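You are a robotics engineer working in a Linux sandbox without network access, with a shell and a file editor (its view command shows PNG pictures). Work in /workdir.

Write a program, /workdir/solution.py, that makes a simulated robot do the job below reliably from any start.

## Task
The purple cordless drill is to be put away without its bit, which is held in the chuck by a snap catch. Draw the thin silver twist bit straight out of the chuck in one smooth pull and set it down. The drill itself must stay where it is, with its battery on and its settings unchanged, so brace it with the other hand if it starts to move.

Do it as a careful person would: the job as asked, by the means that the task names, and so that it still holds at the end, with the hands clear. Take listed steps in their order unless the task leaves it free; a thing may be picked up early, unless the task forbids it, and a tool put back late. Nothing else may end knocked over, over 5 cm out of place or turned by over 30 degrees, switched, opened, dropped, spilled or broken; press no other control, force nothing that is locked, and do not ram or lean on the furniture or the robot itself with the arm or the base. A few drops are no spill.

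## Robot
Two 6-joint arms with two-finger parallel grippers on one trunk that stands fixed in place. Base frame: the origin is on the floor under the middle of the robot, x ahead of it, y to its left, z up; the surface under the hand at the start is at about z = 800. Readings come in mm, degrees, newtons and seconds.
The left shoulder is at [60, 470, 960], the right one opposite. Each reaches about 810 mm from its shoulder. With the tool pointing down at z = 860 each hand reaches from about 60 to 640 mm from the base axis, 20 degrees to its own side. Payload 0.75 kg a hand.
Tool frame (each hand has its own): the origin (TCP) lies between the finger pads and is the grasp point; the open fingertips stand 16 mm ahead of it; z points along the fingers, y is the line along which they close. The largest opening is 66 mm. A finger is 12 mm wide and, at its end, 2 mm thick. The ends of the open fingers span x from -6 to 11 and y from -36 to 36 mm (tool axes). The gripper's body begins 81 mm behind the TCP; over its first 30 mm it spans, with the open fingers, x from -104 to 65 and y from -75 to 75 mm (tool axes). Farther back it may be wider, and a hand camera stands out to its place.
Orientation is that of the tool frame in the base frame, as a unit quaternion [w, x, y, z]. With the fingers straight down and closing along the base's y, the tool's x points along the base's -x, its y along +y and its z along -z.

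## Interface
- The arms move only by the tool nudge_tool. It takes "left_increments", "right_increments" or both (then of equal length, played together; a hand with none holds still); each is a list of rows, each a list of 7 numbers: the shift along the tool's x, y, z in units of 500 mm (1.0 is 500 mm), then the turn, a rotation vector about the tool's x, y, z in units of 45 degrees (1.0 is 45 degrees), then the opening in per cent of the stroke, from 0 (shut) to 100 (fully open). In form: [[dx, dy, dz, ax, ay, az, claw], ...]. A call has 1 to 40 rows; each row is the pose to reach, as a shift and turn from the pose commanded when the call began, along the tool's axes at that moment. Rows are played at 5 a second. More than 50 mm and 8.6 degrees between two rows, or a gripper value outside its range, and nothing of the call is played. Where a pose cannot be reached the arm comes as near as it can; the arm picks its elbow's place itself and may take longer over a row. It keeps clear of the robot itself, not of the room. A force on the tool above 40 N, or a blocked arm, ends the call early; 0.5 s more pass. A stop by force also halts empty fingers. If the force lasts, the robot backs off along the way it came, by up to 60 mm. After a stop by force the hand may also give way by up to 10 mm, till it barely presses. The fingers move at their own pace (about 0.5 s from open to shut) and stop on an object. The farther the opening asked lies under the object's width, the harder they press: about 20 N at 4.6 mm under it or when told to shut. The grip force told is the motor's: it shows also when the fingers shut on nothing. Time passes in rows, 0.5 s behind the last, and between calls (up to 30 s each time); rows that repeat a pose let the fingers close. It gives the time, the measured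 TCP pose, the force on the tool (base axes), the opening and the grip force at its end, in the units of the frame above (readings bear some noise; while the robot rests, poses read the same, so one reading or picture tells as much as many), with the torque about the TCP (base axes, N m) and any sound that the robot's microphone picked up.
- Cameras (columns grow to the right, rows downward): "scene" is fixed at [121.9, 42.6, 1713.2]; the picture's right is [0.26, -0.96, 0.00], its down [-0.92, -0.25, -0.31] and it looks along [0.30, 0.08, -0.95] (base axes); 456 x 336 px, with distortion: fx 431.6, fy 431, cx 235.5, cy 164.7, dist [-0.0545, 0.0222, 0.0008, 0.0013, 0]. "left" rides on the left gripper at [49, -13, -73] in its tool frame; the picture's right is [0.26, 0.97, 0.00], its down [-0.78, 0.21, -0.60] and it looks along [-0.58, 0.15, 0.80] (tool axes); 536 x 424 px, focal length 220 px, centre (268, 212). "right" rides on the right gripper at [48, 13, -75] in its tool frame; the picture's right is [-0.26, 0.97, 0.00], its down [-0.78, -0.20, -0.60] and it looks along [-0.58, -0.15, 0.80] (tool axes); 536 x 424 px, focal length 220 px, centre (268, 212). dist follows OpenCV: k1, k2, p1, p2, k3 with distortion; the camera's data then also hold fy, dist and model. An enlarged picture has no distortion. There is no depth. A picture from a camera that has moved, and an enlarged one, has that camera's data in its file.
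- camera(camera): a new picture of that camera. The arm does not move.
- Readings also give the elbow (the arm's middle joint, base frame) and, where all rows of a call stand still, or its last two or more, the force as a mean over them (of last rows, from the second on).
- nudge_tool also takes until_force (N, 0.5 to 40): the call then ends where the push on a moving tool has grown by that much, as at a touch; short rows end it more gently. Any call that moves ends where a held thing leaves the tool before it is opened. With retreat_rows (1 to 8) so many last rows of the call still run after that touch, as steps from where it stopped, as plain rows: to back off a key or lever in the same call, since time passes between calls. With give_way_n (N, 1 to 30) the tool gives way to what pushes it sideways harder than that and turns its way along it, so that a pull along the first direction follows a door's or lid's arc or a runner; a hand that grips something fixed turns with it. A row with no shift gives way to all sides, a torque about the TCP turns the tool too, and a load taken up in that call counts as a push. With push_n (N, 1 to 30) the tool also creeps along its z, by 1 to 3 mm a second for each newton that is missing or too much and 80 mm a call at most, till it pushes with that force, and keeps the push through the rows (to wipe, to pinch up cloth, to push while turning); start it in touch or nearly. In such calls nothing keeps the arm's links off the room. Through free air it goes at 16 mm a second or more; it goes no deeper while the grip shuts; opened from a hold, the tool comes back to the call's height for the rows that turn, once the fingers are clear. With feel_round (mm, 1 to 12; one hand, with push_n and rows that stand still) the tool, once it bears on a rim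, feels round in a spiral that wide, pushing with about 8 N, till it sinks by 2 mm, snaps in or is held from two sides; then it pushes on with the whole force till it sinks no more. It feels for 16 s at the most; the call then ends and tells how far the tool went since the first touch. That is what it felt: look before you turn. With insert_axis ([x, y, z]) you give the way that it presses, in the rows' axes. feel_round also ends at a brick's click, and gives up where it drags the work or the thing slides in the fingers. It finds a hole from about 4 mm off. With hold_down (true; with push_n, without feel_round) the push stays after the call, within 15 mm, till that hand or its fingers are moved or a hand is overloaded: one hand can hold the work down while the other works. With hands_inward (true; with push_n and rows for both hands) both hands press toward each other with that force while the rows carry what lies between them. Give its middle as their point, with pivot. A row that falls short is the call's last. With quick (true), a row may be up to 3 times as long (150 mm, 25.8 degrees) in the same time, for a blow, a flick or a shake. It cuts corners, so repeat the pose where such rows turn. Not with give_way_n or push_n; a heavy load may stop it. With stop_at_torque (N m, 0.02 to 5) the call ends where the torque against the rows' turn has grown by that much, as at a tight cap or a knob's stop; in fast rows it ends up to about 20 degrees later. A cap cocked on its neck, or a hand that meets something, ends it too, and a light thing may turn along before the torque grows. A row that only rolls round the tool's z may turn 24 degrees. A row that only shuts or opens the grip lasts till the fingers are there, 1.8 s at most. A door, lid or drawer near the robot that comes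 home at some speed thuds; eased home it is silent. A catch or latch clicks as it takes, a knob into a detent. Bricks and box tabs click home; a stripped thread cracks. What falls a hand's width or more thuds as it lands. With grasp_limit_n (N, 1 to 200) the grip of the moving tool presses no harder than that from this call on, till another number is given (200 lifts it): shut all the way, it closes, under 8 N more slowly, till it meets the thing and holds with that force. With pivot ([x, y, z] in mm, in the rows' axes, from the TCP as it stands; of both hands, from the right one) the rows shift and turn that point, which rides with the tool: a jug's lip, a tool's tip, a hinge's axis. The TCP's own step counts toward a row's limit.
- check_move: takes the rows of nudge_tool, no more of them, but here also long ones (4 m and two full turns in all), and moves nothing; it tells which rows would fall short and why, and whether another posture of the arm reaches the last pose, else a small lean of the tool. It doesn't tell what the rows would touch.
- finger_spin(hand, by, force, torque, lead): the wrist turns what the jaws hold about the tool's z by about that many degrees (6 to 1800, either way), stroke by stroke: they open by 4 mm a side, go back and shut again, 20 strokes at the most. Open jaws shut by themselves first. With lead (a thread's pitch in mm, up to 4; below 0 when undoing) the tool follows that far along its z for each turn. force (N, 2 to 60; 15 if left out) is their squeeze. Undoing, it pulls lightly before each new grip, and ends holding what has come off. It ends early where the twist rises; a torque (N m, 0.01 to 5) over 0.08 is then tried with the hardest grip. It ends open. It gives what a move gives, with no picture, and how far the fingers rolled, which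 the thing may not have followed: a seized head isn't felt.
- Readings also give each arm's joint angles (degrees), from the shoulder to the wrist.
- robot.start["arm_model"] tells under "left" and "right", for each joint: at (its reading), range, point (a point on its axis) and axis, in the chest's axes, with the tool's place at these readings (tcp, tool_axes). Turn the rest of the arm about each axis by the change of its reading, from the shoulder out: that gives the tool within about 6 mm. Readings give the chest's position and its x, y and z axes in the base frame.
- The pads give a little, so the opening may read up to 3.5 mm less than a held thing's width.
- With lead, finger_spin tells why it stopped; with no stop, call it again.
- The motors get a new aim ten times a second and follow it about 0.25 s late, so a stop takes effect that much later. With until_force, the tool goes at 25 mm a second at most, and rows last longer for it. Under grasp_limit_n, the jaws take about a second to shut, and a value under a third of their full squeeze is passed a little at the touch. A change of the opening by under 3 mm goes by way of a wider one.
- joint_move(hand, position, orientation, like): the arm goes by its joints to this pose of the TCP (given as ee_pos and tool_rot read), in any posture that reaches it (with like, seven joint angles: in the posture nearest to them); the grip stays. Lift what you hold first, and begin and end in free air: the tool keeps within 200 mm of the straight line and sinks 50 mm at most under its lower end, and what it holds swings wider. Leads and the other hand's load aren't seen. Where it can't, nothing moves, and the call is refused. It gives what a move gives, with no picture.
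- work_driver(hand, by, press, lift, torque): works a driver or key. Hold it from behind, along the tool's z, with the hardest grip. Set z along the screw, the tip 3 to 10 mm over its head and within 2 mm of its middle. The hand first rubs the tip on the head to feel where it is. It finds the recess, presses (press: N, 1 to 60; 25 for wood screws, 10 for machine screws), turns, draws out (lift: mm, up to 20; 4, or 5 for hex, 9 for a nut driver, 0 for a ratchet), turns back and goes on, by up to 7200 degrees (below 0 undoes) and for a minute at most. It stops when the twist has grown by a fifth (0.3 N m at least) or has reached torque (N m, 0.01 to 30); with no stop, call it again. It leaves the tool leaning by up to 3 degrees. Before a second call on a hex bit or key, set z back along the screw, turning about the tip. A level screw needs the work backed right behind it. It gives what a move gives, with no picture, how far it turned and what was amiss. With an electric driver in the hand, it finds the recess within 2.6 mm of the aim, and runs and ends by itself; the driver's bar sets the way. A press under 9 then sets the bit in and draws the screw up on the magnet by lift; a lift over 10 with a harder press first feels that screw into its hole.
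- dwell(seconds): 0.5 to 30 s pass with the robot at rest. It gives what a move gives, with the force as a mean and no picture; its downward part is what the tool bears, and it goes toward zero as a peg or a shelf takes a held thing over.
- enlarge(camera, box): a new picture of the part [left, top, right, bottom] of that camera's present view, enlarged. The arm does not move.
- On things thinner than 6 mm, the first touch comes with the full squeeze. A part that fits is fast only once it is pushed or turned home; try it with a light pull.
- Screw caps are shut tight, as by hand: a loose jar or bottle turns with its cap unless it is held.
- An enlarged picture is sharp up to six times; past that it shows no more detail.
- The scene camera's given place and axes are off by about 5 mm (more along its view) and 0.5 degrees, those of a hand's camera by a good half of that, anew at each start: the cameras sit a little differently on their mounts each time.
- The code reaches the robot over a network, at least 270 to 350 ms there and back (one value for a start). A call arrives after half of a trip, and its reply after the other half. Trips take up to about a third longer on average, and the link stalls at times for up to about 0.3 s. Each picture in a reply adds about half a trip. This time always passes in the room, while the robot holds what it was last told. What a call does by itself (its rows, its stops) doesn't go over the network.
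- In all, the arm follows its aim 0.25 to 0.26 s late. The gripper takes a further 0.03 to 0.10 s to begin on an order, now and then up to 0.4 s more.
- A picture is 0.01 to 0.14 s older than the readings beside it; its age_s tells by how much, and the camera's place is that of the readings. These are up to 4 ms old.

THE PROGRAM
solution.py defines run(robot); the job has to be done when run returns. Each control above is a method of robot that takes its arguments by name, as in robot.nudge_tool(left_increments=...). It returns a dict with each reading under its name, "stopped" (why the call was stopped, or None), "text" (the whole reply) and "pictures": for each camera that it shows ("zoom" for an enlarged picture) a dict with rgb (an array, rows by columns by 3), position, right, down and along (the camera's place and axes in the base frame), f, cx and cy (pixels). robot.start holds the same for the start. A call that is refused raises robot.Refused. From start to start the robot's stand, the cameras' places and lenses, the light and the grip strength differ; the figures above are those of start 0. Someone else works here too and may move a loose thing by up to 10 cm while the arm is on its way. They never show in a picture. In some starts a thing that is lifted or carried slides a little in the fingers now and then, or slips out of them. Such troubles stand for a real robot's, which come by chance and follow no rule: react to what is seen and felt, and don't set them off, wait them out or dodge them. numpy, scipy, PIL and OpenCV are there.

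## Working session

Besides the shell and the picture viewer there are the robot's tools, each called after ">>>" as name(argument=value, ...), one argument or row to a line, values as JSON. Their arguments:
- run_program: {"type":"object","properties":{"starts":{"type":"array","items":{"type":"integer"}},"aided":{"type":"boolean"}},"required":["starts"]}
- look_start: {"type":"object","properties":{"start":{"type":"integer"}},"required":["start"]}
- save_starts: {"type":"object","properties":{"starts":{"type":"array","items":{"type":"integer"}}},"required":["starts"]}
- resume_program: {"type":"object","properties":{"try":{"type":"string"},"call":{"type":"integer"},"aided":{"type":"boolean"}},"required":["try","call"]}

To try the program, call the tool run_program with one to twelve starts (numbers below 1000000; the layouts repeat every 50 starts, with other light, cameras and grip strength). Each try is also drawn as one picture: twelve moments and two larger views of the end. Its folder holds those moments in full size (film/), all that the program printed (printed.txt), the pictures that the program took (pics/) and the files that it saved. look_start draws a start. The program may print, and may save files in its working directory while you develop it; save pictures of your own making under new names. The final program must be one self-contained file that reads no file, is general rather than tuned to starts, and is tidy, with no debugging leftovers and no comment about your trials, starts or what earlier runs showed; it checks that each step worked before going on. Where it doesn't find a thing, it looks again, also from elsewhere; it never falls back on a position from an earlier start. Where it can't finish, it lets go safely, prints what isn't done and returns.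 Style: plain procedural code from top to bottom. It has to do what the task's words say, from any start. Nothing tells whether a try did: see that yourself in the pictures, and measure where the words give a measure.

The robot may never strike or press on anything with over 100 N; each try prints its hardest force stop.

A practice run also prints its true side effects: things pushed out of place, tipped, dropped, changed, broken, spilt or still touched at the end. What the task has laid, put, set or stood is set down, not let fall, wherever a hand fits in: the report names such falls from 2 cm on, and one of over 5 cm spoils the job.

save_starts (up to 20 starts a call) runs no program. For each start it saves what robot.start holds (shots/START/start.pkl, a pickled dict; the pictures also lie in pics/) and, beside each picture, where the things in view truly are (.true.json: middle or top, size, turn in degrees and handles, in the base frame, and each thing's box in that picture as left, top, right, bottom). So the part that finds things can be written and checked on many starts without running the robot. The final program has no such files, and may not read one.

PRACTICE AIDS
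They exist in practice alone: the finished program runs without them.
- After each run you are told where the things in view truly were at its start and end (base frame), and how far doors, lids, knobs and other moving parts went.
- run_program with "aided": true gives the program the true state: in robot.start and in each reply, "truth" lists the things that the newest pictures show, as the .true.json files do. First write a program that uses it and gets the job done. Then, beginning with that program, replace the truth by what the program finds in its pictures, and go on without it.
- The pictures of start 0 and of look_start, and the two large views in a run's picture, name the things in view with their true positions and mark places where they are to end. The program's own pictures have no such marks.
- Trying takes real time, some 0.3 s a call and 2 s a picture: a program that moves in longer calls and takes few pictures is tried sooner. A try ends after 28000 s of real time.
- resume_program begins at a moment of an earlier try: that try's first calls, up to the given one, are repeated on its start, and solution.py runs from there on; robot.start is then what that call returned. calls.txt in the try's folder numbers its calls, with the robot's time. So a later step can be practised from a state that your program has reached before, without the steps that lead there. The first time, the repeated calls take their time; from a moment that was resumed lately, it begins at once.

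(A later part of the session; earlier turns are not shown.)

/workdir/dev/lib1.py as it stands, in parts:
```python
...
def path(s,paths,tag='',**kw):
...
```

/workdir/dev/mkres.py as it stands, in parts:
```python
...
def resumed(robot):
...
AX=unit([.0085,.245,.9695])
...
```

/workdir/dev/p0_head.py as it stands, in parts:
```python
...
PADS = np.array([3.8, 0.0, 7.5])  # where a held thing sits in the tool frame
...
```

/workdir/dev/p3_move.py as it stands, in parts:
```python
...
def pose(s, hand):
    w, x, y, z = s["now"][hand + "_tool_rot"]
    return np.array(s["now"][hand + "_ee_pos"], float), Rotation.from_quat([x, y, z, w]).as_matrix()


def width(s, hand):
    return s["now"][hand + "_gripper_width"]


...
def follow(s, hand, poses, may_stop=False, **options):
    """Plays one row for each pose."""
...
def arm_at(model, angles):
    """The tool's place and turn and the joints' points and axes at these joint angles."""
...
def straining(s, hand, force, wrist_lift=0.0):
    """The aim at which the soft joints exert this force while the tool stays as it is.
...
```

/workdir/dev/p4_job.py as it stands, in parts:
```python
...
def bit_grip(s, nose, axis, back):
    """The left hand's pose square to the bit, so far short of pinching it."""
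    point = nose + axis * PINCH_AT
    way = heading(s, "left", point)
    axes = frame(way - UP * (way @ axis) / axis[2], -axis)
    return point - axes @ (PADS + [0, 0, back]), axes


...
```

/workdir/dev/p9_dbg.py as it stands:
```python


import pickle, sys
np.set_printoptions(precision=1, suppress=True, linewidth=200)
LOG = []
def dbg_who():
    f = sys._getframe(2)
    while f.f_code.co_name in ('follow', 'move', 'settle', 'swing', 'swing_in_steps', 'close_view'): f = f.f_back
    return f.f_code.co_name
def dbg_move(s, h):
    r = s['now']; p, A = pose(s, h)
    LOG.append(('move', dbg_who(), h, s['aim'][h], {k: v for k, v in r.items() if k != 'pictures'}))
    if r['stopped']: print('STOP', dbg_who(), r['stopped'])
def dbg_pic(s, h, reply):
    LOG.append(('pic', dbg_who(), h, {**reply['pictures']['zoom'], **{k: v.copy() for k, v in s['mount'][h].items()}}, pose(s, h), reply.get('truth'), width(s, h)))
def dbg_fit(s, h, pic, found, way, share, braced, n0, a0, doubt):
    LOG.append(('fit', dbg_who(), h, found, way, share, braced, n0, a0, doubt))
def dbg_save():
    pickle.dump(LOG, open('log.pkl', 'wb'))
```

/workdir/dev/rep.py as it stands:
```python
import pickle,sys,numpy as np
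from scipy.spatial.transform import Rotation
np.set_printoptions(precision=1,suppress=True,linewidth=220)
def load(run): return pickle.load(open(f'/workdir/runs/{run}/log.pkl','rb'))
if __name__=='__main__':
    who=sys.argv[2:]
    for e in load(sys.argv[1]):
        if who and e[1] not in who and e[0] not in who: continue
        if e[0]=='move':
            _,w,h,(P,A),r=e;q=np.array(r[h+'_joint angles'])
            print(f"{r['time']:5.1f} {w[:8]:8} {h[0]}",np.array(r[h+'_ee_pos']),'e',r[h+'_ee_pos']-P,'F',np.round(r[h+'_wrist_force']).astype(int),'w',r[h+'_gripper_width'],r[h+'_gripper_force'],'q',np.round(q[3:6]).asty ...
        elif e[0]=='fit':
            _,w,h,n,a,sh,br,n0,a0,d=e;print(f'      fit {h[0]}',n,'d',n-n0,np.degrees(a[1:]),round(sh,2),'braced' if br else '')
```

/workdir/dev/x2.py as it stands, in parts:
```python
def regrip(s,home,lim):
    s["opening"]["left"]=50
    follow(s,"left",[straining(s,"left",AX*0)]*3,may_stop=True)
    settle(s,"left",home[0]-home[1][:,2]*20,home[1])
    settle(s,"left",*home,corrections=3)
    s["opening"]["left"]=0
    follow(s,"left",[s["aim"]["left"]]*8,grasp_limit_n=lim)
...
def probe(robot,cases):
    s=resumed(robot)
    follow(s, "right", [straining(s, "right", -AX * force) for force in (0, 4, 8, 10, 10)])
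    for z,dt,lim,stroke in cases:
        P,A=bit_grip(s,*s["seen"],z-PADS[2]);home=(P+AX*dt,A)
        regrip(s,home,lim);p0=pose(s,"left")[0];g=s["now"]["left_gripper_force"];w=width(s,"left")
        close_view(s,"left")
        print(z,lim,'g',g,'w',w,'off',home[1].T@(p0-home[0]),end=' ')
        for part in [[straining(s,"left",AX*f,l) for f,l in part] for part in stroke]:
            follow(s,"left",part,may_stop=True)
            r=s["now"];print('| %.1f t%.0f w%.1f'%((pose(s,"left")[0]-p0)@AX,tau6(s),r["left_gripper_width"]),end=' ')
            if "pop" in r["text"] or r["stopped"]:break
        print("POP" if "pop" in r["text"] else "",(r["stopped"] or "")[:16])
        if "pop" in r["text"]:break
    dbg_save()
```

>>> resume_program(
  try="022_start3",
  call=39,
)

```text
start 3: the program crashed; ended at 95 s after 24 calls; force stops 0; side effects: chuck is still touched; drill bit is still touched; picture: runs/028_start3/film.png
truly, at the start (base frame, mm): drill chuck middle [516.0, 90.0, 963.0], turned to -0.0 degrees (shut 0.0, open 360.0); twist bit middle [516.0, 100.0, 1001.0], turned -92.0 degrees; drill clutch ring middle [515.0, 83.0, 933.0], turned to 300.0 degrees (shut 0.0, open 300.0); drill gear switch middle [514.0, 37.0, 898.0], slid to 0.0 (shut 0.0, open 10.0); drill trigger middle [516.0, 121.0, 897.0], slid to -0.0 (shut 0.0, open 8.0); drill direction switch middle [520.0, 100.0, 887.0], slid to -4.0 (shut -4.0, open 4.0); cordless drill middle [515.0, 123.0, 862.0], turned -92.0 degrees; drill battery middle [520.0, 239.0, 859.0], turned -92.0 degrees; battery latch middle [558.0, 234.0, 889.0], turned to -0.0 degrees (shut 0.0, open 10.0)
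truly, at the end (base frame, mm): drill chuck middle [519.0, 89.0, 963.0], turned to -0.7 degrees (shut 0.0, open 360.0); twist bit middle [519.0, 98.0, 1001.0], turned -92.0 degrees; drill clutch ring middle [518.0, 81.0, 933.0], turned to 300.0 degrees (shut 0.0, open 300.0); drill trigger middle [518.0, 120.0, 897.0], slid to -0.0 (shut 0.0, open 8.0); drill direction switch middle [522.0, 99.0, 887.0], slid to -4.0 (shut -4.0, open 4.0); cordless drill middle [517.0, 122.0, 862.0], turned -91.0 degrees; battery latch middle [560.0, 233.0, 889.0], turned to -0.0 degrees (shut 0.0, open 10.0); drill battery middle [521.0, 238.0, 860.0], turned -91.0 degrees; guitar tone knob middle [670.0, -133.0, 853.0], turned to 150.0 degrees (shut 0.0, open 300.0); guitar volume knob middle [698.0, -149.0, 853.0], turned to 0.0 degrees (shut 0.0, open 300.0); pickup selector switch middle [727.0, -163.0, 858.0], turned to -28.0 degrees (shut -28.0, open 28.0); electric guitar middle [1066.0, -248.0, 829.0], turned -30.0 degrees
truly, parts that move: drill chuck turns from 0 (shut) to 360 (open) degrees: -0 at the start, -0.7 to 0.9 on the way, -0.7 at the end; drill clutch ring turns from 0 (shut) to 300 (open) degrees: 300 at the start, 300 to 300 on the way, 300 at the end; drill gear switch slides from 0 (shut) to 10 (open) mm: 0 at the start, 0 to 0 on the way, 0 at the end; drill trigger slides from 0 (shut) to 8 (open) mm: -0 at the start, -0 to -0 on the way, -0 at the end; drill direction switch slides from -4 (shut) to 4 (open) mm: -4 at the start, -4 to -4 on the way, -4 at the end; battery latch turns from 0 (shut) to 10 (open) degrees: -0 at the start, -0 to -0 on the way, -0 at the end; guitar tone knob turns from 0 (shut) to 300 (open) degrees: 150 at the start, 150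 to 150 on the way, 150 at the end; guitar volume knob turns from 0 (shut) to 300 (open) degrees: 0 at the start, 0 to 0 on the way, 0 at the end
14 200 g 25.9 w 0.1 off [-1.1  0.   0.4] | 23.2 t10 w0.1 | 28.7 t10 w0.1 | 32.3 t8 w0.1 | 35.6 t11 w0.1  
11 200 g 33.0 w 2.9 off [3.3 0.7 0.7] | 1.5 t13 w3.0 | 4.1 t18 w3.0 | 6.8 t18 w3.1 | 10.7 t17 w2.9  
Traceback (most recent call last):
  File "solution.py", line 716, in run
    def run(robot): probe(robot,[(z,0,200,ST) for z in (14,11,8,5,2,-1,-4)])
                    ~~~~~^^^^^^^^^^^^^^^^^^^^^^^^^^^^^^^^^^^^^^^^^^^^^^^^^^^
  File "solution.py", line 705, in probe
    regrip(s,home,lim);p0=pose(s,"left")[0];g=s["now"]["left_gripper_force"];w=width(s,"left")
    ~~~~~~^^^^^^^^^^^^
  File "solution.py", line 681, in regrip
    follow(s,"left",[straining(s,"left",AX*0)]*3,may_stop=True)
    ~~~~~~^^^^^^^^^^^^^^^^^^^^^^^^^^^^^^^^^^^^^^^^^^^^^^^^^^^^^
  File "solution.py", line 347, in follow
    s["now"] = s["robot"].nudge_tool(**{hand + "_increments": np.array(rows, float).tolist()}, **options)
               ~~~~~~~~~~~~~~~~~~~~~^^^^^^^^^^^^^^^^^^^^^^^^^^^^^^^^^^^^^^^^^^^^^^^^^^^^^^^^^^^^^^^^^^^^^
Refused: row 1 steps farther than a row can; nothing moved
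```

```bash
cd /workdir/dev; sed -i 's/    follow(s,"left",\[straining(s,"left",AX\*0)\]\*3,may_stop=True)/    move(s,"left",*pose(s,"left"),hold=2,may_stop=True)/' x2.py; cat x2.py > x.py; cat >> x.py <<'EOF'
ST=[[(10,0),(20,0),(26,0)]]+[[(26,l) for l in np.arange(a+.2,a+.81,.2)] for a in (0,.8,1.6)]
def run(robot): probe(robot,[(z,0,200,ST) for z in (8,5,2,-1,-4,-7)])
EOF
python3 mkres.py 022_start3 pull x.py
```

```text
(no output)
```

>>> resume_program(
  try="022_start3",
  call=39,
)

```text
start 3: the program ran to its end; ended at 115 s after 35 calls; force stops 0; side effects: chuck is still touched; drill bit is still touched; picture: runs/029_start3/film.png
truly, at the start (base frame, mm): drill chuck middle [516.0, 90.0, 963.0], turned to -0.0 degrees (shut 0.0, open 360.0); twist bit middle [516.0, 100.0, 1001.0], turned -92.0 degrees; drill clutch ring middle [515.0, 83.0, 933.0], turned to 300.0 degrees (shut 0.0, open 300.0); drill gear switch middle [514.0, 37.0, 898.0], slid to 0.0 (shut 0.0, open 10.0); drill trigger middle [516.0, 121.0, 897.0], slid to -0.0 (shut 0.0, open 8.0); drill direction switch middle [520.0, 100.0, 887.0], slid to -4.0 (shut -4.0, open 4.0); cordless drill middle [515.0, 123.0, 862.0], turned -92.0 degrees; drill battery middle [520.0, 239.0, 859.0], turned -92.0 degrees; battery latch middle [558.0, 234.0, 889.0], turned to -0.0 degrees (shut 0.0, open 10.0)
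truly, at the end (base frame, mm): drill chuck middle [518.0, 89.0, 963.0], turned to -0.7 degrees (shut 0.0, open 360.0); twist bit middle [525.0, 108.0, 1030.0], turned -93.0 degrees; drill clutch ring middle [517.0, 82.0, 933.0], turned to 300.0 degrees (shut 0.0, open 300.0); drill direction switch middle [521.0, 99.0, 887.0], slid to -4.0 (shut -4.0, open 4.0); cordless drill middle [516.0, 122.0, 862.0], turned -91.0 degrees; battery latch middle [559.0, 234.0, 889.0], turned to -0.0 degrees (shut 0.0, open 10.0); drill battery middle [520.0, 239.0, 859.0], turned -91.0 degrees; guitar tone knob middle [670.0, -133.0, 853.0], turned to 150.0 degrees (shut 0.0, open 300.0); guitar volume knob middle [698.0, -149.0, 853.0], turned to 0.0 degrees (shut 0.0, open 300.0); pickup selector switch middle [727.0, -163.0, 858.0], turned to -28.0 degrees (shut -28.0, open 28.0); electric guitar middle [1066.0, -248.0, 829.0], turned -30.0 degrees
truly, parts that move: drill chuck turns from 0 (shut) to 360 (open) degrees: -0 at the start, -0.7 to 0.9 on the way, -0.7 at the end; drill clutch ring turns from 0 (shut) to 300 (open) degrees: 300 at the start, 300 to 300 on the way, 300 at the end; drill gear switch slides from 0 (shut) to 10 (open) mm: 0 at the start, 0 to 0 on the way, 0 at the end; drill trigger slides from 0 (shut) to 8 (open) mm: -0 at the start, -0 to -0 on the way, -0 at the end; drill direction switch slides from -4 (shut) to 4 (open) mm: -4 at the start, -4 to -4 on the way, -4 at the end; battery latch turns from 0 (shut) to 10 (open) degrees: -0 at the start, -0 to -0 on the way, -0 at the end; guitar tone knob turns from 0 (shut) to 300 (open) degrees: 150 at the start, 150 to 150 on the way, 150 at the end; guitar volume knob turns from 0 (shut) to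 300 (open) degrees: 0 at the start, 0 to 0 on the way, 0 at the end
8 200 g 33.2 w 3.0 off [-1.  -0.1  0.4] | 0.9 t8 w3.1 | 4.4 t17 w2.9 | 7.2 t18 w2.9 | 10.1 t18 w2.9  
5 200 g 33.2 w 2.7 off [-2.3  0.5  1.2] | 0.8 t17 w2.7 | 2.5 t17 w3.0 | 5.0 t19 w3.0 | 9.5 t18 w3.0  
2 200 g 33.2 w 1.3 off [-3.3  0.4  1.2] | 0.6 t15 w1.3 | 0.8 t18 w1.3 | 30.6 t10 w1.3 POP
```

```bash
cd /workdir/dev; cat x2.py > x.py; cat >> x.py <<'EOF'
ST=[[(10,0),(20,0),(26,0)]]+[[(26,l) for l in np.arange(a+.2,a+.81,.2)] for a in (0,.8,1.6)]
def run(robot): probe(robot,[(z,2,200,[]) for z in (6,4.5,3,1.5,0,-1.5,-3,-4.5,-6,-8,-10,-13)]+[(z,2,200,ST) for z in (-10,-8,-6,-4,-2)])
EOF
python3 mkres.py 022_start3 pull x.py; sed -i 's/^        print("POP" if "pop" in r\["text"\] else "",(r\["stopped"\] or "")\[:16\])/        r=s["now"];print("POP" if "pop" in r["text"] else "",(r["stopped"] or "")[:16])/' ../solution.py x2.py
```

```text
(no output)
```

>>> resume_program(
  try="022_start3",
  call=39,
)

```text
start 3: the program ran to its end; ended at 280 s after 134 calls; force stops 0; side effects: chuck is still touched; drill bit is still touched; picture: runs/030_start3/film.png
truly, at the start (base frame, mm): drill chuck middle [516.0, 90.0, 963.0], turned to -0.0 degrees (shut 0.0, open 360.0); twist bit middle [516.0, 100.0, 1001.0], turned -92.0 degrees; drill clutch ring middle [515.0, 83.0, 933.0], turned to 300.0 degrees (shut 0.0, open 300.0); drill gear switch middle [514.0, 37.0, 898.0], slid to 0.0 (shut 0.0, open 10.0); drill trigger middle [516.0, 121.0, 897.0], slid to -0.0 (shut 0.0, open 8.0); drill direction switch middle [520.0, 100.0, 887.0], slid to -4.0 (shut -4.0, open 4.0); cordless drill middle [515.0, 123.0, 862.0], turned -92.0 degrees; drill battery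 middle [520.0, 239.0, 859.0], turned -92.0 degrees; battery latch middle [558.0, 234.0, 889.0], turned to -0.0 degrees (shut 0.0, open 10.0)
truly, at the end (base frame, mm): drill chuck middle [518.0, 89.0, 963.0], turned to -2.4 degrees (shut 0.0, open 360.0); twist bit middle [524.0, 106.0, 1028.0], turned -87.0 degrees; drill clutch ring middle [518.0, 81.0, 933.0], turned to 300.0 degrees (shut 0.0, open 300.0); drill direction switch middle [522.0, 98.0, 887.0], slid to -4.0 (shut -4.0, open 4.0); cordless drill middle [517.0, 121.0, 862.0], turned -91.0 degrees; battery latch middle [558.0, 233.0, 889.0], turned to -0.0 degrees (shut 0.0, open 10.0); drill battery middle [520.0, 238.0, 859.0], turned -91.0 degrees; guitar tone knob middle [670.0, -133.0, 853.0], turned to 150.0 degrees (shut 0.0, open 300.0); guitar volume knob middle [698.0, -149.0, 853.0], turned to 0.0 degrees (shut 0.0, open 300.0); pickup selector switch middle [727.0, -163.0, 858.0], turned to -28.0 degrees (shut -28.0, open 28.0); electric guitar middle [1066.0, -248.0, 829.0], turned -30.0 degrees
truly, parts that move: drill chuck turns from 0 (shut) to 360 (open) degrees: -0 at the start, -2.4 to 0.9 on the way, -2.4 at the end; drill clutch ring turns from 0 (shut) to 300 (open) degrees: 300 at the start, 300 to 300 on the way, 300 at the end; drill gear switch slides from 0 (shut) to 10 (open) mm: 0 at the start, 0 to 0 on the way, 0 at the end; drill trigger slides from 0 (shut) to 8 (open) mm: -0 at the start, -0 to -0 on the way, -0 at the end; drill direction switch slides from -4 (shut) to 4 (open) mm: -4 at the start, -4 to -4 on the way, -4 at the end; battery latch turns from 0 (shut) to 10 (open) degrees: -0 at the start, -0 to -0 on the way, -0 at the end; guitar tone knob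 turns from 0 (shut) to 300 (open) degrees: 150 at the start, 150 to 150 on the way, 150 at the end; guitar volume knob turns from 0 (shut) to 300 (open) degrees: 0 at the start, 0 to 0 on the way, 0 at the end
6 200 g 33.0 w 2.8 off [-0.2 -0.2 -0.1]  
4.5 200 g 32.7 w 3.1 off [-2.1 -0.1  0.9]  
3 200 g 33.4 w 1.5 off [-2.4 -0.1  1.6]  
1.5 200 g 33.5 w 1.1 off [-2.8 -0.2  0.9]  
0 200 g 32.5 w 0.5 off [-3.8 -0.1  1.6]  
-1.5 200 g 30.6 w 0.1 off [-3.  -0.2  1. ]  
-3 200 g 32.6 w 0.4 off [-2.6 -0.3  0. ]  
-4.5 200 g 30.8 w 0.1 off [-3.7 -0.7  2. ]  
-6 200 g 31.9 w 0.2 off [-4.4 -0.4  1.6]  
-8 200 g 30.8 w 0.0 off [-4.1 -0.5  1.3]  
-10 200 g 29.8 w 0.1 off [-2.5 -0.6  0.6]  
-13 200 g 27.5 w 0.0 off [-3.4 -0.6  0.5]  
-10 200 g 29.6 w 0.0 off [-2.7 -0.5  0.8] | 2.5 t18 w0.0 | 5.1 t18 w0.0 | 8.5 t18 w0.0 | 13.1 t19 w0.0  
-8 200 g 30.2 w 0.1 off [-3.5 -0.2  1.7] | 2.1 t17 w0.1 | 4.5 t18 w0.1 | 8.6 t18 w0.1 | 13.1 t16 w0.1  
-6 200 g 31.5 w 0.0 off [-1.6 -0.3  1.5] | 2.9 t19 w0.0 | 4.6 t17 w0.0 | 8.4 t16 w0.0 | 13.0 t18 w0.0  
-4 200 g 31.5 w 0.0 off [-2.8 -0.5  1.8] | 0.9 t17 w0.0 | 3.5 t17 w0.0 | 6.4 t17 w0.0 | 34.2 t9 w0.0 POP
```

```bash
cd /workdir/dev; cat x2.py > x.py; cat >> x.py <<'EOF'
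ST=[[(10,0),(20,0),(26,0)]]+[[(26,l) for l in np.arange(a+.2,a+.81,.2)] for a in (0,.8,1.6)]
def run(robot): probe(robot,[(1,2,lim,ST) for lim in (3,5,7,9,12,15,18,22,26,200,200)])
EOF
python3 mkres.py 022_start3 pull x.py
```

```text
(no output)
```

>>> resume_program(
  try="022_start3",
  call=39,
)

```text
start 3: the program ran to its end; ended at 77 s after 11 calls; force stops 0; side effects: chuck is still touched; drill bit is still touched; picture: runs/031_start3/film.png
truly, at the start (base frame, mm): drill chuck middle [516.0, 90.0, 963.0], turned to -0.0 degrees (shut 0.0, open 360.0); twist bit middle [516.0, 100.0, 1001.0], turned -92.0 degrees; drill clutch ring middle [515.0, 83.0, 933.0], turned to 300.0 degrees (shut 0.0, open 300.0); drill gear switch middle [514.0, 37.0, 898.0], slid to 0.0 (shut 0.0, open 10.0); drill trigger middle [516.0, 121.0, 897.0], slid to -0.0 (shut 0.0, open 8.0); drill direction switch middle [520.0, 100.0, 887.0], slid to -4.0 (shut -4.0, open 4.0); cordless drill middle [515.0, 123.0, 862.0], turned -92.0 degrees; drill battery middle [520.0, 239.0, 859.0], turned -92.0 degrees; battery latch middle [558.0, 234.0, 889.0], turned to -0.0 degrees (shut 0.0, open 10.0)
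truly, at the end (base frame, mm): drill chuck middle [516.0, 90.0, 963.0], turned to -0.2 degrees (shut 0.0, open 360.0); twist bit middle [521.0, 109.0, 1027.0], turned -104.0 degrees; drill clutch ring middle [516.0, 82.0, 933.0], turned to 300.0 degrees (shut 0.0, open 300.0); drill trigger middle [517.0, 120.0, 897.0], slid to -0.0 (shut 0.0, open 8.0); drill direction switch middle [521.0, 99.0, 887.0], slid to -4.0 (shut -4.0, open 4.0); cordless drill middle [516.0, 123.0, 862.0], turned -91.0 degrees; battery latch middle [558.0, 234.0, 889.0], turned to -0.0 degrees (shut 0.0, open 10.0); drill battery middle [519.0, 239.0, 859.0], turned -91.0 degrees; guitar tone knob middle [670.0, -133.0, 853.0], turned to 150.0 degrees (shut 0.0, open 300.0); guitar volume knob middle [698.0, -149.0, 853.0], turned to 0.0 degrees (shut 0.0, open 300.0); pickup selector switch middle [727.0, -163.0, 858.0], turned to -28.0 degrees (shut -28.0, open 28.0); electric guitar middle [1066.0, -248.0, 829.0], turned -30.0 degrees
truly, parts that move: drill chuck turns from 0 (shut) to 360 (open) degrees: -0 at the start, -0.2 to 0.9 on the way, -0.2 at the end; drill clutch ring turns from 0 (shut) to 300 (open) degrees: 300 at the start, 300 to 300 on the way, 300 at the end; drill gear switch slides from 0 (shut) to 10 (open) mm: 0 at the start, 0 to 0 on the way, 0 at the end; drill trigger slides from 0 (shut) to 8 (open) mm: -0 at the start, -0 to -0 on the way, -0 at the end; drill direction switch slides from -4 (shut) to 4 (open) mm: -4 at the start, -4 to -4 on the way, -4 at the end; battery latch turns from 0 (shut) to 10 (open) degrees: -0 at the start, -0 to -0 on the way, -0 at the end; guitar tone knob turns from 0 (shut) to 300 (open) degrees: 150 at the start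, 150 to 150 on the way, 150 at the end; guitar volume knob turns from 0 (shut) to 300 (open) degrees: 0 at the start, 0 to 0 on the way, 0 at the end
1 3 g 17.9 w 0.9 off [-3.9 -0.4  0.7] | 0.8 t18 w0.9 | 5.9 t16 w0.5 | 6.1 t18 w0.5 | 32.8 t10 w0.4 POP
```

```bash
cd /workdir/dev; cat > tq.py <<'EOF'
import sys,pickle,numpy as np
from rep import load
from scipy.spatial.transform import Rotation
sys.path.insert(0,'/workdir');import solution as S
def table(run,h='left',last=0):
    M=pickle.load(open(f'/workdir/shots/{int(run.split("start")[1])%50}/start.pkl','rb'))['arm_model'][h]
    E=[e for e in load(run) if e[0]=='move' and e[2]==h]
    for e in E[-last:]:
        P,A=e[3];r=e[4];q=np.array(r[h+'_joint angles']);p,T,pts,ax=S.arm_at(M,q)
        w,x,y,z=r[h+'_tool_rot'];R=Rotation.from_quat([x,y,z,w]).as_matrix()
        J=np.vstack([np.cross(ax,(p-pts)/1000).T,ax.T]);k=[0,1,3,4,5,6];J=J[:,k]
        d=np.r_[(P-r[h+'_ee_pos'])/1000,Rotation.from_matrix(A@R.T).as_rotvec()]
        dq=np.degrees(np.linalg.solve(J,d));tau=J.T@np.r_[r[h+'_wrist_force'],r[h+'_ft_torque']]
        print(f'{r["time"]:6.1f} {e[1][:7]:7} z',r[h+'_ee_pos'][2],'q',q[[1,3,5]],'dq',np.round(dq[[1,2,4]],2).tolist(),'tau',np.round(tau[[1,2,4]],2).tolist(),'F',np.round(r[h+'_wrist_force']),r[h+'_gripper_width'])
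if __name__=='__main__': table(sys.argv[1],sys.argv[2],int(sys.argv[3]))
EOF
python3 tq.py 031_start3 left 7; echo; python3 tq.py 029_start3 left 14; echo; python3 tq.py 023_start3 left 8
```

```text
  63.7 regrip  z 1013.5 q [ 25.3 114.1 -59.7] dq [-1.82, -0.46, -0.34] tau [3.12, 3.56, 0.67] F [-5.  5. -7.] 32.8
  65.4 regrip  z 1018.6 q [ 25.3 113.3 -59.6] dq [-1.36, -0.53, -0.56] tau [0.78, 2.17, 0.35] F [-5.  4. -2.] 32.8
  69.6 regrip  z 1021.0 q [ 25.3 113.2 -60. ] dq [-1.35, -0.39, -0.16] tau [-0.54, 0.24, -0.22] F [-1.  3.  1.] 0.9
  71.5 probe   z 1021.7 q [ 25.2 113.2 -59.9] dq [-4.18, -1.05, -1.55] tau [11.42, 8.03, 3.6] F [ -5.  -4. -21.] 0.9
  73.2 probe   z 1026.9 q [ 25.2 112.8 -60.5] dq [-4.12, -0.64, -1.81] tau [9.83, 6.79, 3.29] F [ -3.  -4. -17.] 0.5
  74.8 probe   z 1027.1 q [ 25.2 112.8 -60.5] dq [-4.1, -0.57, -2.72] tau [9.23, 6.71, 3.54] F [ -4.  -4. -15.] 0.5
  76.4 probe   z 1052.3 q [ 23.9 112.1 -63. ] dq [-2.56, -0.52, -0.76] tau [5.14, 3.78, 2.03] F [-1. -1. -8.] 0.4

  91.3 probe   z 1017.5 q [ 25.  114.  -59.8] dq [-4.17, -1.0, -1.58] tau [11.08, 8.02, 3.46] F [ -5.  -2. -20.] 2.7
  93.0 probe   z 1019.2 q [ 25.  113.9 -60.2] dq [-4.2, -0.93, -1.92] tau [9.1, 8.25, 3.44] F [-10.  -1. -15.] 3.0
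  94.6 probe   z 1021.6 q [ 25.  113.8 -60.7] dq [-4.16, -0.86, -2.22] tau [9.67, 7.64, 3.71] F [ -7.  -3. -16.] 3.0
  96.2 probe   z 1026.0 q [ 25.  113.8 -61.8] dq [-4.08, -0.83, -2.03] tau [9.48, 7.79, 3.56] F [ -6.  -0. -16.] 3.0
  97.8 regrip  z 1024.2 q [ 25.6 113.4 -62.2] dq [-0.55, 0.35, 0.37] tau [-2.92, -2.24, -1.07] F [ 1. -0.  5.] 32.9
  99.7 regrip  z 993.0 q [ 25.4 118.3 -62.1] dq [-2.14, 0.34, -0.37] tau [3.68, -0.2, 1.7] F [10. -6. -5.] 32.9
 101.7 regrip  z 1015.4 q [ 25.3 114.2 -60.3] dq [-1.52, -0.59, -0.05] tau [1.57, 2.46, 0.18] F [-5.  5. -4.] 32.9
 103.3 regrip  z 1019.1 q [ 25.3 113.4 -59.7] dq [-1.15, -0.46, -0.28] tau [0.47, 1.72, -0.12] F [-5.  4. -2.] 32.9
 105.0 regrip  z 1019.5 q [ 25.3 113.3 -59.7] dq [-1.1, -0.31, -0.01] tau [-1.08, 0.44, -0.48] F [-5.  3.  1.] 32.9
 106.6 regrip  z 1019.1 q [ 25.3 113.3 -59.5] dq [-1.06, -0.1, 0.01] tau [0.18, -0.14, -0.21] F [ 0. -1. -1.] 32.9
 109.2 regrip  z 1018.2 q [ 25.3 113.3 -59.3] dq [-1.03, -0.15, -0.22] tau [-0.68, 0.24, -0.31] F [-3.  1.  1.] 1.3
 111.1 probe   z 1018.8 q [ 25.2 113.3 -59.2] dq [-4.16, -0.99, -1.75] tau [10.21, 9.4, 2.96] F [-13.   2. -20.] 1.3
 112.8 probe   z 1019.0 q [ 25.2 113.2 -59.1] dq [-4.19, -0.83, -2.7] tau [9.79, 7.77, 3.59] F [ -6.  -2. -16.] 1.3
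 114.4 probe   z 1047.3 q [ 23.9 112.2 -61.4] dq [-2.55, -0.37, -0.98] tau [5.22, 3.08, 2.08] F [ 2. -3. -8.] 1.3

  60.0 run     z 1011.8 q [ 25.8 114.4 -61.2] dq [0.02, 0.02, -0.14] tau [-3.89, -1.34, -1.73] F [-5.  4.  6.] 2.8
  61.5 run     z 1012.1 q [ 25.8 114.4 -61.2] dq [-1.48, -0.53, -0.66] tau [3.28, 1.71, 1.07] F [ 0. -3. -6.] 2.8
  63.0 run     z 1012.4 q [ 25.7 114.4 -61.2] dq [-2.56, -0.83, -1.12] tau [5.78, 3.7, 2.08] F [ -1.  -3. -10.] 2.8
  64.7 run     z 1012.7 q [ 25.7 114.4 -61.1] dq [-3.7, -0.98, -1.64] tau [8.42, 6.89, 2.91] F [ -6.   0. -15.] 2.8
  66.2 run     z 1017.3 q [ 25.7 114.3 -62.4] dq [-3.66, -0.9, -2.56] tau [9.26, 7.01, 3.6] F [ -4.  -1. -15.] 2.8
  67.7 run     z 1024.0 q [ 25.7 114.3 -64.3] dq [-3.73, -0.85, -2.47] tau [9.45, 6.35, 3.74] F [ -1.  -4. -15.] 2.9
  69.2 run     z 1049.3 q [ 24.9 113.5 -67.9] dq [-2.73, -0.46, -0.65] tau [5.16, 3.51, 2.03] F [ 0. -1. -8.] 2.9
```

```bash
cd /workdir/dev; cat x2.py > x.py; cat >> x.py <<'EOF'
ST=[[(10,0),(18,0),(22,0)]]+[[(f,0) for f in (a+1,a+2,a+3)] for a in (22,25,28,31,34,37,40)]
def run(robot): probe(robot,[(8,0,200,ST)])
EOF
python3 mkres.py 022_start3 pull x.py
```

```text
(no output)
```

>>> resume_program(
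  try="022_start3",
  call=39,
)

```text
start 3: the program ran to its end; ended at 80 s after 15 calls; force stops 0; side effects: chuck is still touched; drill bit is still touched; picture: runs/032_start3/film.png
truly, at the start (base frame, mm): drill chuck middle [516.0, 90.0, 963.0], turned to -0.0 degrees (shut 0.0, open 360.0); twist bit middle [516.0, 100.0, 1001.0], turned -92.0 degrees; drill clutch ring middle [515.0, 83.0, 933.0], turned to 300.0 degrees (shut 0.0, open 300.0); drill gear switch middle [514.0, 37.0, 898.0], slid to 0.0 (shut 0.0, open 10.0); drill trigger middle [516.0, 121.0, 897.0], slid to -0.0 (shut 0.0, open 8.0); drill direction switch middle [520.0, 100.0, 887.0], slid to -4.0 (shut -4.0, open 4.0); cordless drill middle [515.0, 123.0, 862.0], turned -92.0 degrees; drill battery middle [520.0, 239.0, 859.0], turned -92.0 degrees; battery latch middle [558.0, 234.0, 889.0], turned to -0.0 degrees (shut 0.0, open 10.0)
truly, at the end (base frame, mm): drill chuck middle [518.0, 89.0, 963.0], turned to -0.5 degrees (shut 0.0, open 360.0); twist bit middle [519.0, 98.0, 1001.0], turned -92.0 degrees; drill clutch ring middle [518.0, 81.0, 933.0], turned to 300.0 degrees (shut 0.0, open 300.0); drill trigger middle [518.0, 120.0, 897.0], slid to -0.0 (shut 0.0, open 8.0); drill direction switch middle [521.0, 99.0, 887.0], slid to -4.0 (shut -4.0, open 4.0); cordless drill middle [516.0, 122.0, 862.0], turned -91.0 degrees; battery latch middle [559.0, 233.0, 889.0], turned to -0.0 degrees (shut 0.0, open 10.0); drill battery middle [520.0, 238.0, 860.0], turned -91.0 degrees; guitar tone knob middle [670.0, -133.0, 853.0], turned to 150.0 degrees (shut 0.0, open 300.0); guitar volume knob middle [698.0, -149.0, 853.0], turned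 to 0.0 degrees (shut 0.0, open 300.0); pickup selector switch middle [727.0, -163.0, 858.0], turned to -28.0 degrees (shut -28.0, open 28.0); electric guitar middle [1066.0, -248.0, 829.0], turned -30.0 degrees
truly, parts that move: drill chuck turns from 0 (shut) to 360 (open) degrees: -0 at the start, -0.5 to 0.9 on the way, -0.5 at the end; drill clutch ring turns from 0 (shut) to 300 (open) degrees: 300 at the start, 300 to 300 on the way, 300 at the end; drill gear switch slides from 0 (shut) to 10 (open) mm: 0 at the start, 0 to 0 on the way, 0 at the end; drill trigger slides from 0 (shut) to 8 (open) mm: -0 at the start, -0 to -0 on the way, -0 at the end; drill direction switch slides from -4 (shut) to 4 (open) mm: -4 at the start, -4 to -4 on the way, -4 at the end; battery latch turns from 0 (shut) to 10 (open) degrees: -0 at the start, -0 to -0 on the way, -0 at the end; guitar tone knob turns from 0 (shut) to 300 (open) degrees: 150 at the start, 150 to 150 on the way, 150 at the end; guitar volume knob turns from 0 (shut) to 300 (open) degrees: 0 at the start, 0 to 0 on the way, 0 at the end
8 200 g 33.2 w 2.9 off [ 1.2 -0.  -0.3] | 0.3 t9 w2.9 | 0.7 t9 w2.9 | 1.2 t14 w2.9 | 2.5 t24 w2.9 | 4.2 t26 w2.9 | 6.7 t29 w2.9 | 9.2 t31 w2.9 | 12.0 t31 w2.9
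```

```bash
cd /workdir/dev; python3 tq.py 032_start3 left 9
```

```text
  68.0 regrip  z 1012.5 q [ 25.2 115.  -60.6] dq [-2.22, -0.43, -0.61] tau [0.77, 1.18, -0.07] F [-2.  2. -2.] 2.9
  69.9 probe   z 1012.8 q [ 25.1 115.  -60.5] dq [-3.43, -0.97, -1.36] tau [5.81, 4.02, 1.85] F [ -4.  -4. -11.] 2.9
  71.4 probe   z 1013.2 q [ 25.1 114.9 -60.5] dq [-3.92, -0.99, -1.61] tau [5.93, 6.77, 1.85] F [-13.   3. -11.] 2.9
  72.8 probe   z 1013.7 q [ 25.1 114.8 -60.5] dq [-4.4, -1.04, -1.77] tau [8.98, 7.47, 2.71] F [ -9.  -1. -17.] 2.9
  74.2 probe   z 1015.0 q [ 25.  114.7 -60.5] dq [-4.82, -0.96, -2.12] tau [12.58, 9.96, 4.75] F [ -7.  -2. -21.] 2.9
  75.7 probe   z 1016.7 q [ 25.  114.6 -60.5] dq [-5.35, -0.82, -2.2] tau [13.92, 10.89, 5.11] F [ -8.  -2. -24.] 2.9
  77.2 probe   z 1019.3 q [ 24.9 114.4 -60.9] dq [-5.75, -0.82, -2.09] tau [15.67, 11.09, 5.75] F [ -4.  -4. -26.] 2.9
  78.6 probe   z 1021.8 q [ 24.9 114.2 -60.9] dq [-6.19, -0.59, -2.33] tau [17.18, 12.18, 6.23] F [ -5.  -5. -29.] 2.9
  80.1 probe   z 1024.6 q [ 24.8 114.  -61.1] dq [-6.63, -0.49, -2.25] tau [18.1, 12.37, 6.16] F [ -4.  -6. -32.] 2.9
```

```bash
cd /workdir/dev; python3 - <<'EOF'
s=open('tq.py').read()
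s=s.replace("        print(f'{r[","""        Pm=p+P-r[h+'_ee_pos'];Tm=A@R.T@T;qq=q.copy()
        for _ in range(6):
            p2,T2,pt2,ax2=S.arm_at(M,qq);J2=np.vstack([np.cross(ax2,(p2-pt2)/1000).T,ax2.T])[:,k]
            qq[k]+=np.degrees(np.linalg.solve(J2,np.r_[(Pm-p2)/1000,Rotation.from_matrix(Tm@T2.T).as_rotvec()]))
        dq=(qq-q)[k]
        print(f'{r[""").replace("'tau',np.round(tau[[1,2,4]],2).tolist(),","'tau',np.round(tau[[1,2,4]],1).tolist(),")
open('tq.py','w').write(s)
EOF
python3 tq.py 032_start3 left 9;echo;python3 tq.py 031_start3 left 5; echo; python3 tq.py 029_start3 left 25 | grep probe; echo; python3 tq.py 023_start3 left 8; echo;  python3 tq.py 030_start3 left 60 | grep probe; echo;  python3 tq.py 028_start3 left 60 | grep probe
```

```text
  68.0 regrip  z 1012.5 q [ 25.2 115.  -60.6] dq [-2.13, -0.59, -0.54] tau [0.8, 1.2, -0.1] F [-2.  2. -2.] 2.9
  69.9 probe   z 1012.8 q [ 25.1 115.  -60.5] dq [-3.16, -1.46, -1.14] tau [5.8, 4.0, 1.8] F [ -4.  -4. -11.] 2.9
  71.4 probe   z 1013.2 q [ 25.1 114.9 -60.5] dq [-3.58, -1.61, -1.33] tau [5.9, 6.8, 1.9] F [-13.   3. -11.] 2.9
  72.8 probe   z 1013.7 q [ 25.1 114.8 -60.5] dq [-3.98, -1.8, -1.43] tau [9.0, 7.5, 2.7] F [ -9.  -1. -17.] 2.9
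  74.2 probe   z 1015.0 q [ 25.  114.7 -60.5] dq [-4.34, -1.86, -1.7] tau [12.6, 10.0, 4.7] F [ -7.  -2. -21.] 2.9
  75.7 probe   z 1016.7 q [ 25.  114.6 -60.5] dq [-4.8, -1.86, -1.72] tau [13.9, 10.9, 5.1] F [ -8.  -2. -24.] 2.9
  77.2 probe   z 1019.3 q [ 24.9 114.4 -60.9] dq [-5.15, -1.96, -1.54] tau [15.7, 11.1, 5.8] F [ -4.  -4. -26.] 2.9
  78.6 probe   z 1021.8 q [ 24.9 114.2 -60.9] dq [-5.53, -1.86, -1.72] tau [17.2, 12.2, 6.2] F [ -5.  -5. -29.] 2.9
  80.1 probe   z 1024.6 q [ 24.8 114.  -61.1] dq [-5.91, -1.88, -1.58] tau [18.1, 12.4, 6.2] F [ -4.  -6. -32.] 2.9

  69.6 regrip  z 1021.0 q [ 25.3 113.2 -60. ] dq [-1.31, -0.45, -0.13] tau [-0.5, 0.2, -0.2] F [-1.  3.  1.] 0.9
  71.5 probe   z 1021.7 q [ 25.2 113.2 -59.9] dq [-3.8, -1.75, -1.24] tau [11.4, 8.0, 3.6] F [ -5.  -4. -21.] 0.9
  73.2 probe   z 1026.9 q [ 25.2 112.8 -60.5] dq [-3.79, -1.27, -1.5] tau [9.8, 6.8, 3.3] F [ -3.  -4. -17.] 0.5
  74.8 probe   z 1027.1 q [ 25.2 112.8 -60.5] dq [-3.74, -1.28, -2.36] tau [9.2, 6.7, 3.5] F [ -4.  -4. -15.] 0.5
  76.4 probe   z 1052.3 q [ 23.9 112.1 -63. ] dq [-2.45, -0.75, -0.65] tau [5.1, 3.8, 2.0] F [-1. -1. -8.] 0.4

  71.5 probe   z 1015.7 q [ 25.1 114.7 -60.9] dq [-3.72, -1.61, -1.49] tau [4.8, 6.5, 1.6] F [-14.   4.  -9.] 3.1
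  73.2 probe   z 1019.2 q [ 25.1 114.5 -61.5] dq [-3.69, -1.41, -1.74] tau [8.8, 7.8, 3.4] F [ -8.   1. -15.] 2.9
  74.8 probe   z 1021.9 q [ 25.1 114.4 -62.1] dq [-3.72, -1.3, -1.87] tau [9.5, 7.4, 3.6] F [ -5.  -2. -16.] 2.9
  76.4 probe   z 1024.7 q [ 25.1 114.4 -62.9] dq [-3.69, -1.33, -1.89] tau [9.2, 6.4, 3.6] F [ -2.  -4. -15.] 2.9
  91.3 probe   z 1017.5 q [ 25.  114.  -59.8] dq [-3.79, -1.68, -1.28] tau [11.1, 8.0, 3.5] F [ -5.  -2. -20.] 2.7
  93.0 probe   z 1019.2 q [ 25.  113.9 -60.2] dq [-3.82, -1.63, -1.59] tau [9.1, 8.3, 3.4] F [-10.  -1. -15.] 3.0
  94.6 probe   z 1021.6 q [ 25.  113.8 -60.7] dq [-3.79, -1.58, -1.88] tau [9.7, 7.6, 3.7] F [ -7.  -3. -16.] 3.0
  96.2 probe   z 1026.0 q [ 25.  113.8 -61.8] dq [-3.74, -1.5, -1.71] tau [9.5, 7.8, 3.6] F [ -6.  -0. -16.] 3.0
 111.1 probe   z 1018.8 q [ 25.2 113.3 -59.2] dq [-3.78, -1.7, -1.43] tau [10.2, 9.4, 3.0] F [-13.   2. -20.] 1.3
 112.8 probe   z 1019.0 q [ 25.2 113.2 -59.1] dq [-3.78, -1.61, -2.33] tau [9.8, 7.8, 3.6] F [ -6.  -2. -16.] 1.3
 114.4 probe   z 1047.3 q [ 23.9 112.2 -61.4] dq [-2.44, -0.59, -0.87] tau [5.2, 3.1, 2.1] F [ 2. -3. -8.] 1.3

  60.0 run     z 1011.8 q [ 25.8 114.4 -61.2] dq [0.02, 0.02, -0.14] tau [-3.9, -1.3, -1.7] F [-5.  4.  6.] 2.8
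  61.5 run     z 1012.1 q [ 25.8 114.4 -61.2] dq [-1.43, -0.63, -0.61] tau [3.3, 1.7, 1.1] F [ 0. -3. -6.] 2.8
  63.0 run     z 1012.4 q [ 25.7 114.4 -61.2] dq [-2.4, -1.11, -0.99] tau [5.8, 3.7, 2.1] F [ -1.  -3. -10.] 2.8
  64.7 run     z 1012.7 q [ 25.7 114.4 -61.1] dq [-3.4, -1.55, -1.37] tau [8.4, 6.9, 2.9] F [ -6.   0. -15.] 2.8
  66.2 run     z 1017.3 q [ 25.7 114.3 -62.4] dq [-3.34, -1.53, -2.25] tau [9.3, 7.0, 3.6] F [ -4.  -1. -15.] 2.8
  67.7 run     z 1024.0 q [ 25.7 114.3 -64.3] dq [-3.42, -1.46, -2.16] tau [9.5, 6.4, 3.7] F [ -1.  -4. -15.] 2.9
  69.2 run     z 1049.3 q [ 24.9 113.5 -67.9] dq [-2.61, -0.69, -0.54] tau [5.2, 3.5, 2.0] F [ 0. -1. -8.] 2.9

 214.6 probe   z 1024.5 q [ 25.9 110.3 -56.9] dq [-3.79, -1.55, -1.44] tau [10.4, 8.4, 3.7] F [ -7.  -1. -18.] 0.0
 216.2 probe   z 1027.1 q [ 25.9 110.3 -57.6] dq [-3.84, -1.48, -1.49] tau [10.1, 7.2, 3.6] F [ -4.  -4. -17.] 0.0
 217.8 probe   z 1030.4 q [ 25.9 110.1 -58.2] dq [-3.79, -1.38, -1.67] tau [10.3, 7.5, 3.7] F [ -5.  -4. -17.] 0.0
 219.5 probe   z 1034.9 q [ 25.9 110.  -59.2] dq [-3.75, -1.27, -1.5] tau [10.4, 6.2, 3.8] F [  2.  -5. -16.] 0.0
 234.6 probe   z 1024.6 q [ 25.9 110.6 -57.6] dq [-3.81, -1.61, -1.31] tau [10.3, 8.5, 3.4] F [ -8.   0. -18.] 0.1
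 236.2 probe   z 1027.0 q [ 25.9 110.5 -58.1] dq [-3.84, -1.5, -1.55] tau [9.8, 6.9, 3.5] F [ -4.  -4. -16.] 0.1
 237.9 probe   z 1031.0 q [ 25.9 110.4 -59. ] dq [-3.78, -1.4, -1.59] tau [9.9, 7.1, 3.6] F [ -3.  -3. -16.] 0.1
 239.5 probe   z 1035.4 q [ 25.9 110.2 -59.9] dq [-3.75, -1.26, -1.47] tau [8.8, 6.5, 3.2] F [ -4.  -2. -14.] 0.1
 254.6 probe   z 1023.2 q [ 25.8 111.  -57.6] dq [-3.75, -1.53, -1.39] tau [11.4, 8.6, 3.8] F [ -6.  -3. -20.] 0.0
 256.2 probe   z 1025.0 q [ 25.7 110.9 -57.9] dq [-3.68, -1.47, -1.99] tau [9.9, 7.5, 3.5] F [ -6.  -3. -17.] 0.0
 258.0 probe   z 1028.7 q [ 25.8 110.8 -58.8] dq [-3.76, -1.3, -1.79] tau [9.1, 7.1, 3.3] F [ -4.  -1. -15.] 0.0
 259.6 probe   z 1033.1 q [ 25.7 110.7 -59.7] dq [-3.67, -1.25, -1.69] tau [9.8, 6.5, 3.5] F [ -2.  -5. -16.] 0.0
 274.7 probe   z 1022.0 q [ 25.5 111.7 -57.9] dq [-3.77, -1.78, -1.36] tau [9.5, 8.3, 3.5] F [ -9.   0. -16.] 0.0
 276.3 probe   z 1024.6 q [ 25.5 111.6 -58.3] dq [-3.79, -1.58, -1.74] tau [9.9, 9.1, 3.4] F [-10.   3. -17.] 0.0
 278.0 probe   z 1027.4 q [ 25.5 111.5 -59. ] dq [-3.76, -1.55, -1.88] tau [9.4, 8.4, 3.4] F [ -9.   1. -16.] 0.0
 279.6 probe   z 1053.7 q [ 24.2 110.6 -61.1] dq [-2.55, -0.62, -0.48] tau [4.9, 3.8, 1.7] F [-2.  0. -8.] 0.0
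Traceback (most recent call last):
  File "/workdir/dev/tq.py", line 20, in <module>
    if __name__=='__main__': table(sys.argv[1],sys.argv[2],int(sys.argv[3]))
                             ~~~~~^^^^^^^^^^^^^^^^^^^^^^^^^^^^^^^^^^^^^^^^^^
  File "/workdir/dev/tq.py", line 7, in table
    E=[e for e in load(run) if e[0]=='move' and e[2]==h]
                  ~~~~^^^^^
  File "/workdir/dev/rep.py", line 4, in load
    def load(run): return pickle.load(open(f'/workdir/runs/{run}/log.pkl','rb'))
                                      ~~~~^^^^^^^^^^^^^^^^^^^^^^^^^^^^^^^^^^^^^
FileNotFoundError: [Errno 2] No such file or directory: '/workdir/runs/028_start3/log.pkl'
```

```bash
cd /workdir/dev; cat >> x2.py <<'EOF'
def dqs(s,h="left"):
    M=s["robot"].start["arm_model"][h];q=np.array(s["now"][h+"_joint angles"]);P,A=s["aim"][h];at,R=pose(s,h)
    p,T=arm_at(M,q)[:2];Pm=p+P-at;Tm=A@R.T@T;qq=q.copy();k=[0,1,3,4,5,6]
    for _ in range(5):
        p2,T2,pt2,ax2=arm_at(M,qq);J2=np.vstack([np.cross(ax2,(p2-pt2)/1000).T,ax2.T])[:,k]
        qq[k]+=np.degrees(np.linalg.solve(J2,np.r_[(Pm-p2)/1000,Rotation.from_matrix(Tm@T2.T).as_rotvec()]))
    return (qq-q)[[1,3,5]]
def push(robot,cases,sign=-1,base=18):
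    s=resumed(robot)
    for z,dt,lim,roll,pitch in cases:
        P,A=bit_grip(s,*s["seen"],z-PADS[2]);pt=P+AX*dt+A@[3.8,0,z]
        A=A@Rotation.from_rotvec([0,pitch,0],degrees=True).as_matrix()@Rotation.from_rotvec([0,0,roll],degrees=True).as_matrix()
        home=(pt-A@[3.8,0,z],A)
        regrip(s,home,lim);p0=pose(s,"left")[0];g=s["now"]["left_gripper_force"];w=width(s,"left");off=home[1].T@(p0-home[0])
        print('z%.1f t%.0f r%d p%d g%.0f w%.1f'%(z-off[2],14+dt-off[0],roll,pitch,g,w),end=' ')
        st=[[(8,0),(14,0),(base,0)]]+[[(base,l) for l in np.arange(a+.2,a+.81,.2)] for a in (0,.8,1.6,2.4)]
        for part in [[straining(s,"left",sign*AX*f,sign*l) for f,l in part] for part in st]:
            follow(s,"left",part,may_stop=True);d=dqs(s)
            r=s["now"];slid=sign*(pose(s,"left")[0]-p0)@AX;print('| %.1f (%.1f %.1f) w%.1f'%(slid,d[1],d[2],r["left_gripper_width"]),end=' ')
            if "pop" in r["text"] or r["stopped"] or slid>6:break
        print("POP" if "pop" in r["text"] else "",(r["stopped"] or "")[:16])
        if "pop" in r["text"]:break
    dbg_save()
EOF
cat x2.py > x.py; cat >> x.py <<'EOF'
def run(robot): push(robot,[(z,9,200,0,0) for z in (11,8,5,3.5,2.5,1.5,.5,-.5,-2,-4)]+[(8,9,200,r,0) for r in (8,16)]+[(1,9,200,r,0) for r in (8,16)])
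EOF
python3 mkres.py 022_start3 pull x.py
```

```text
(no output)
```

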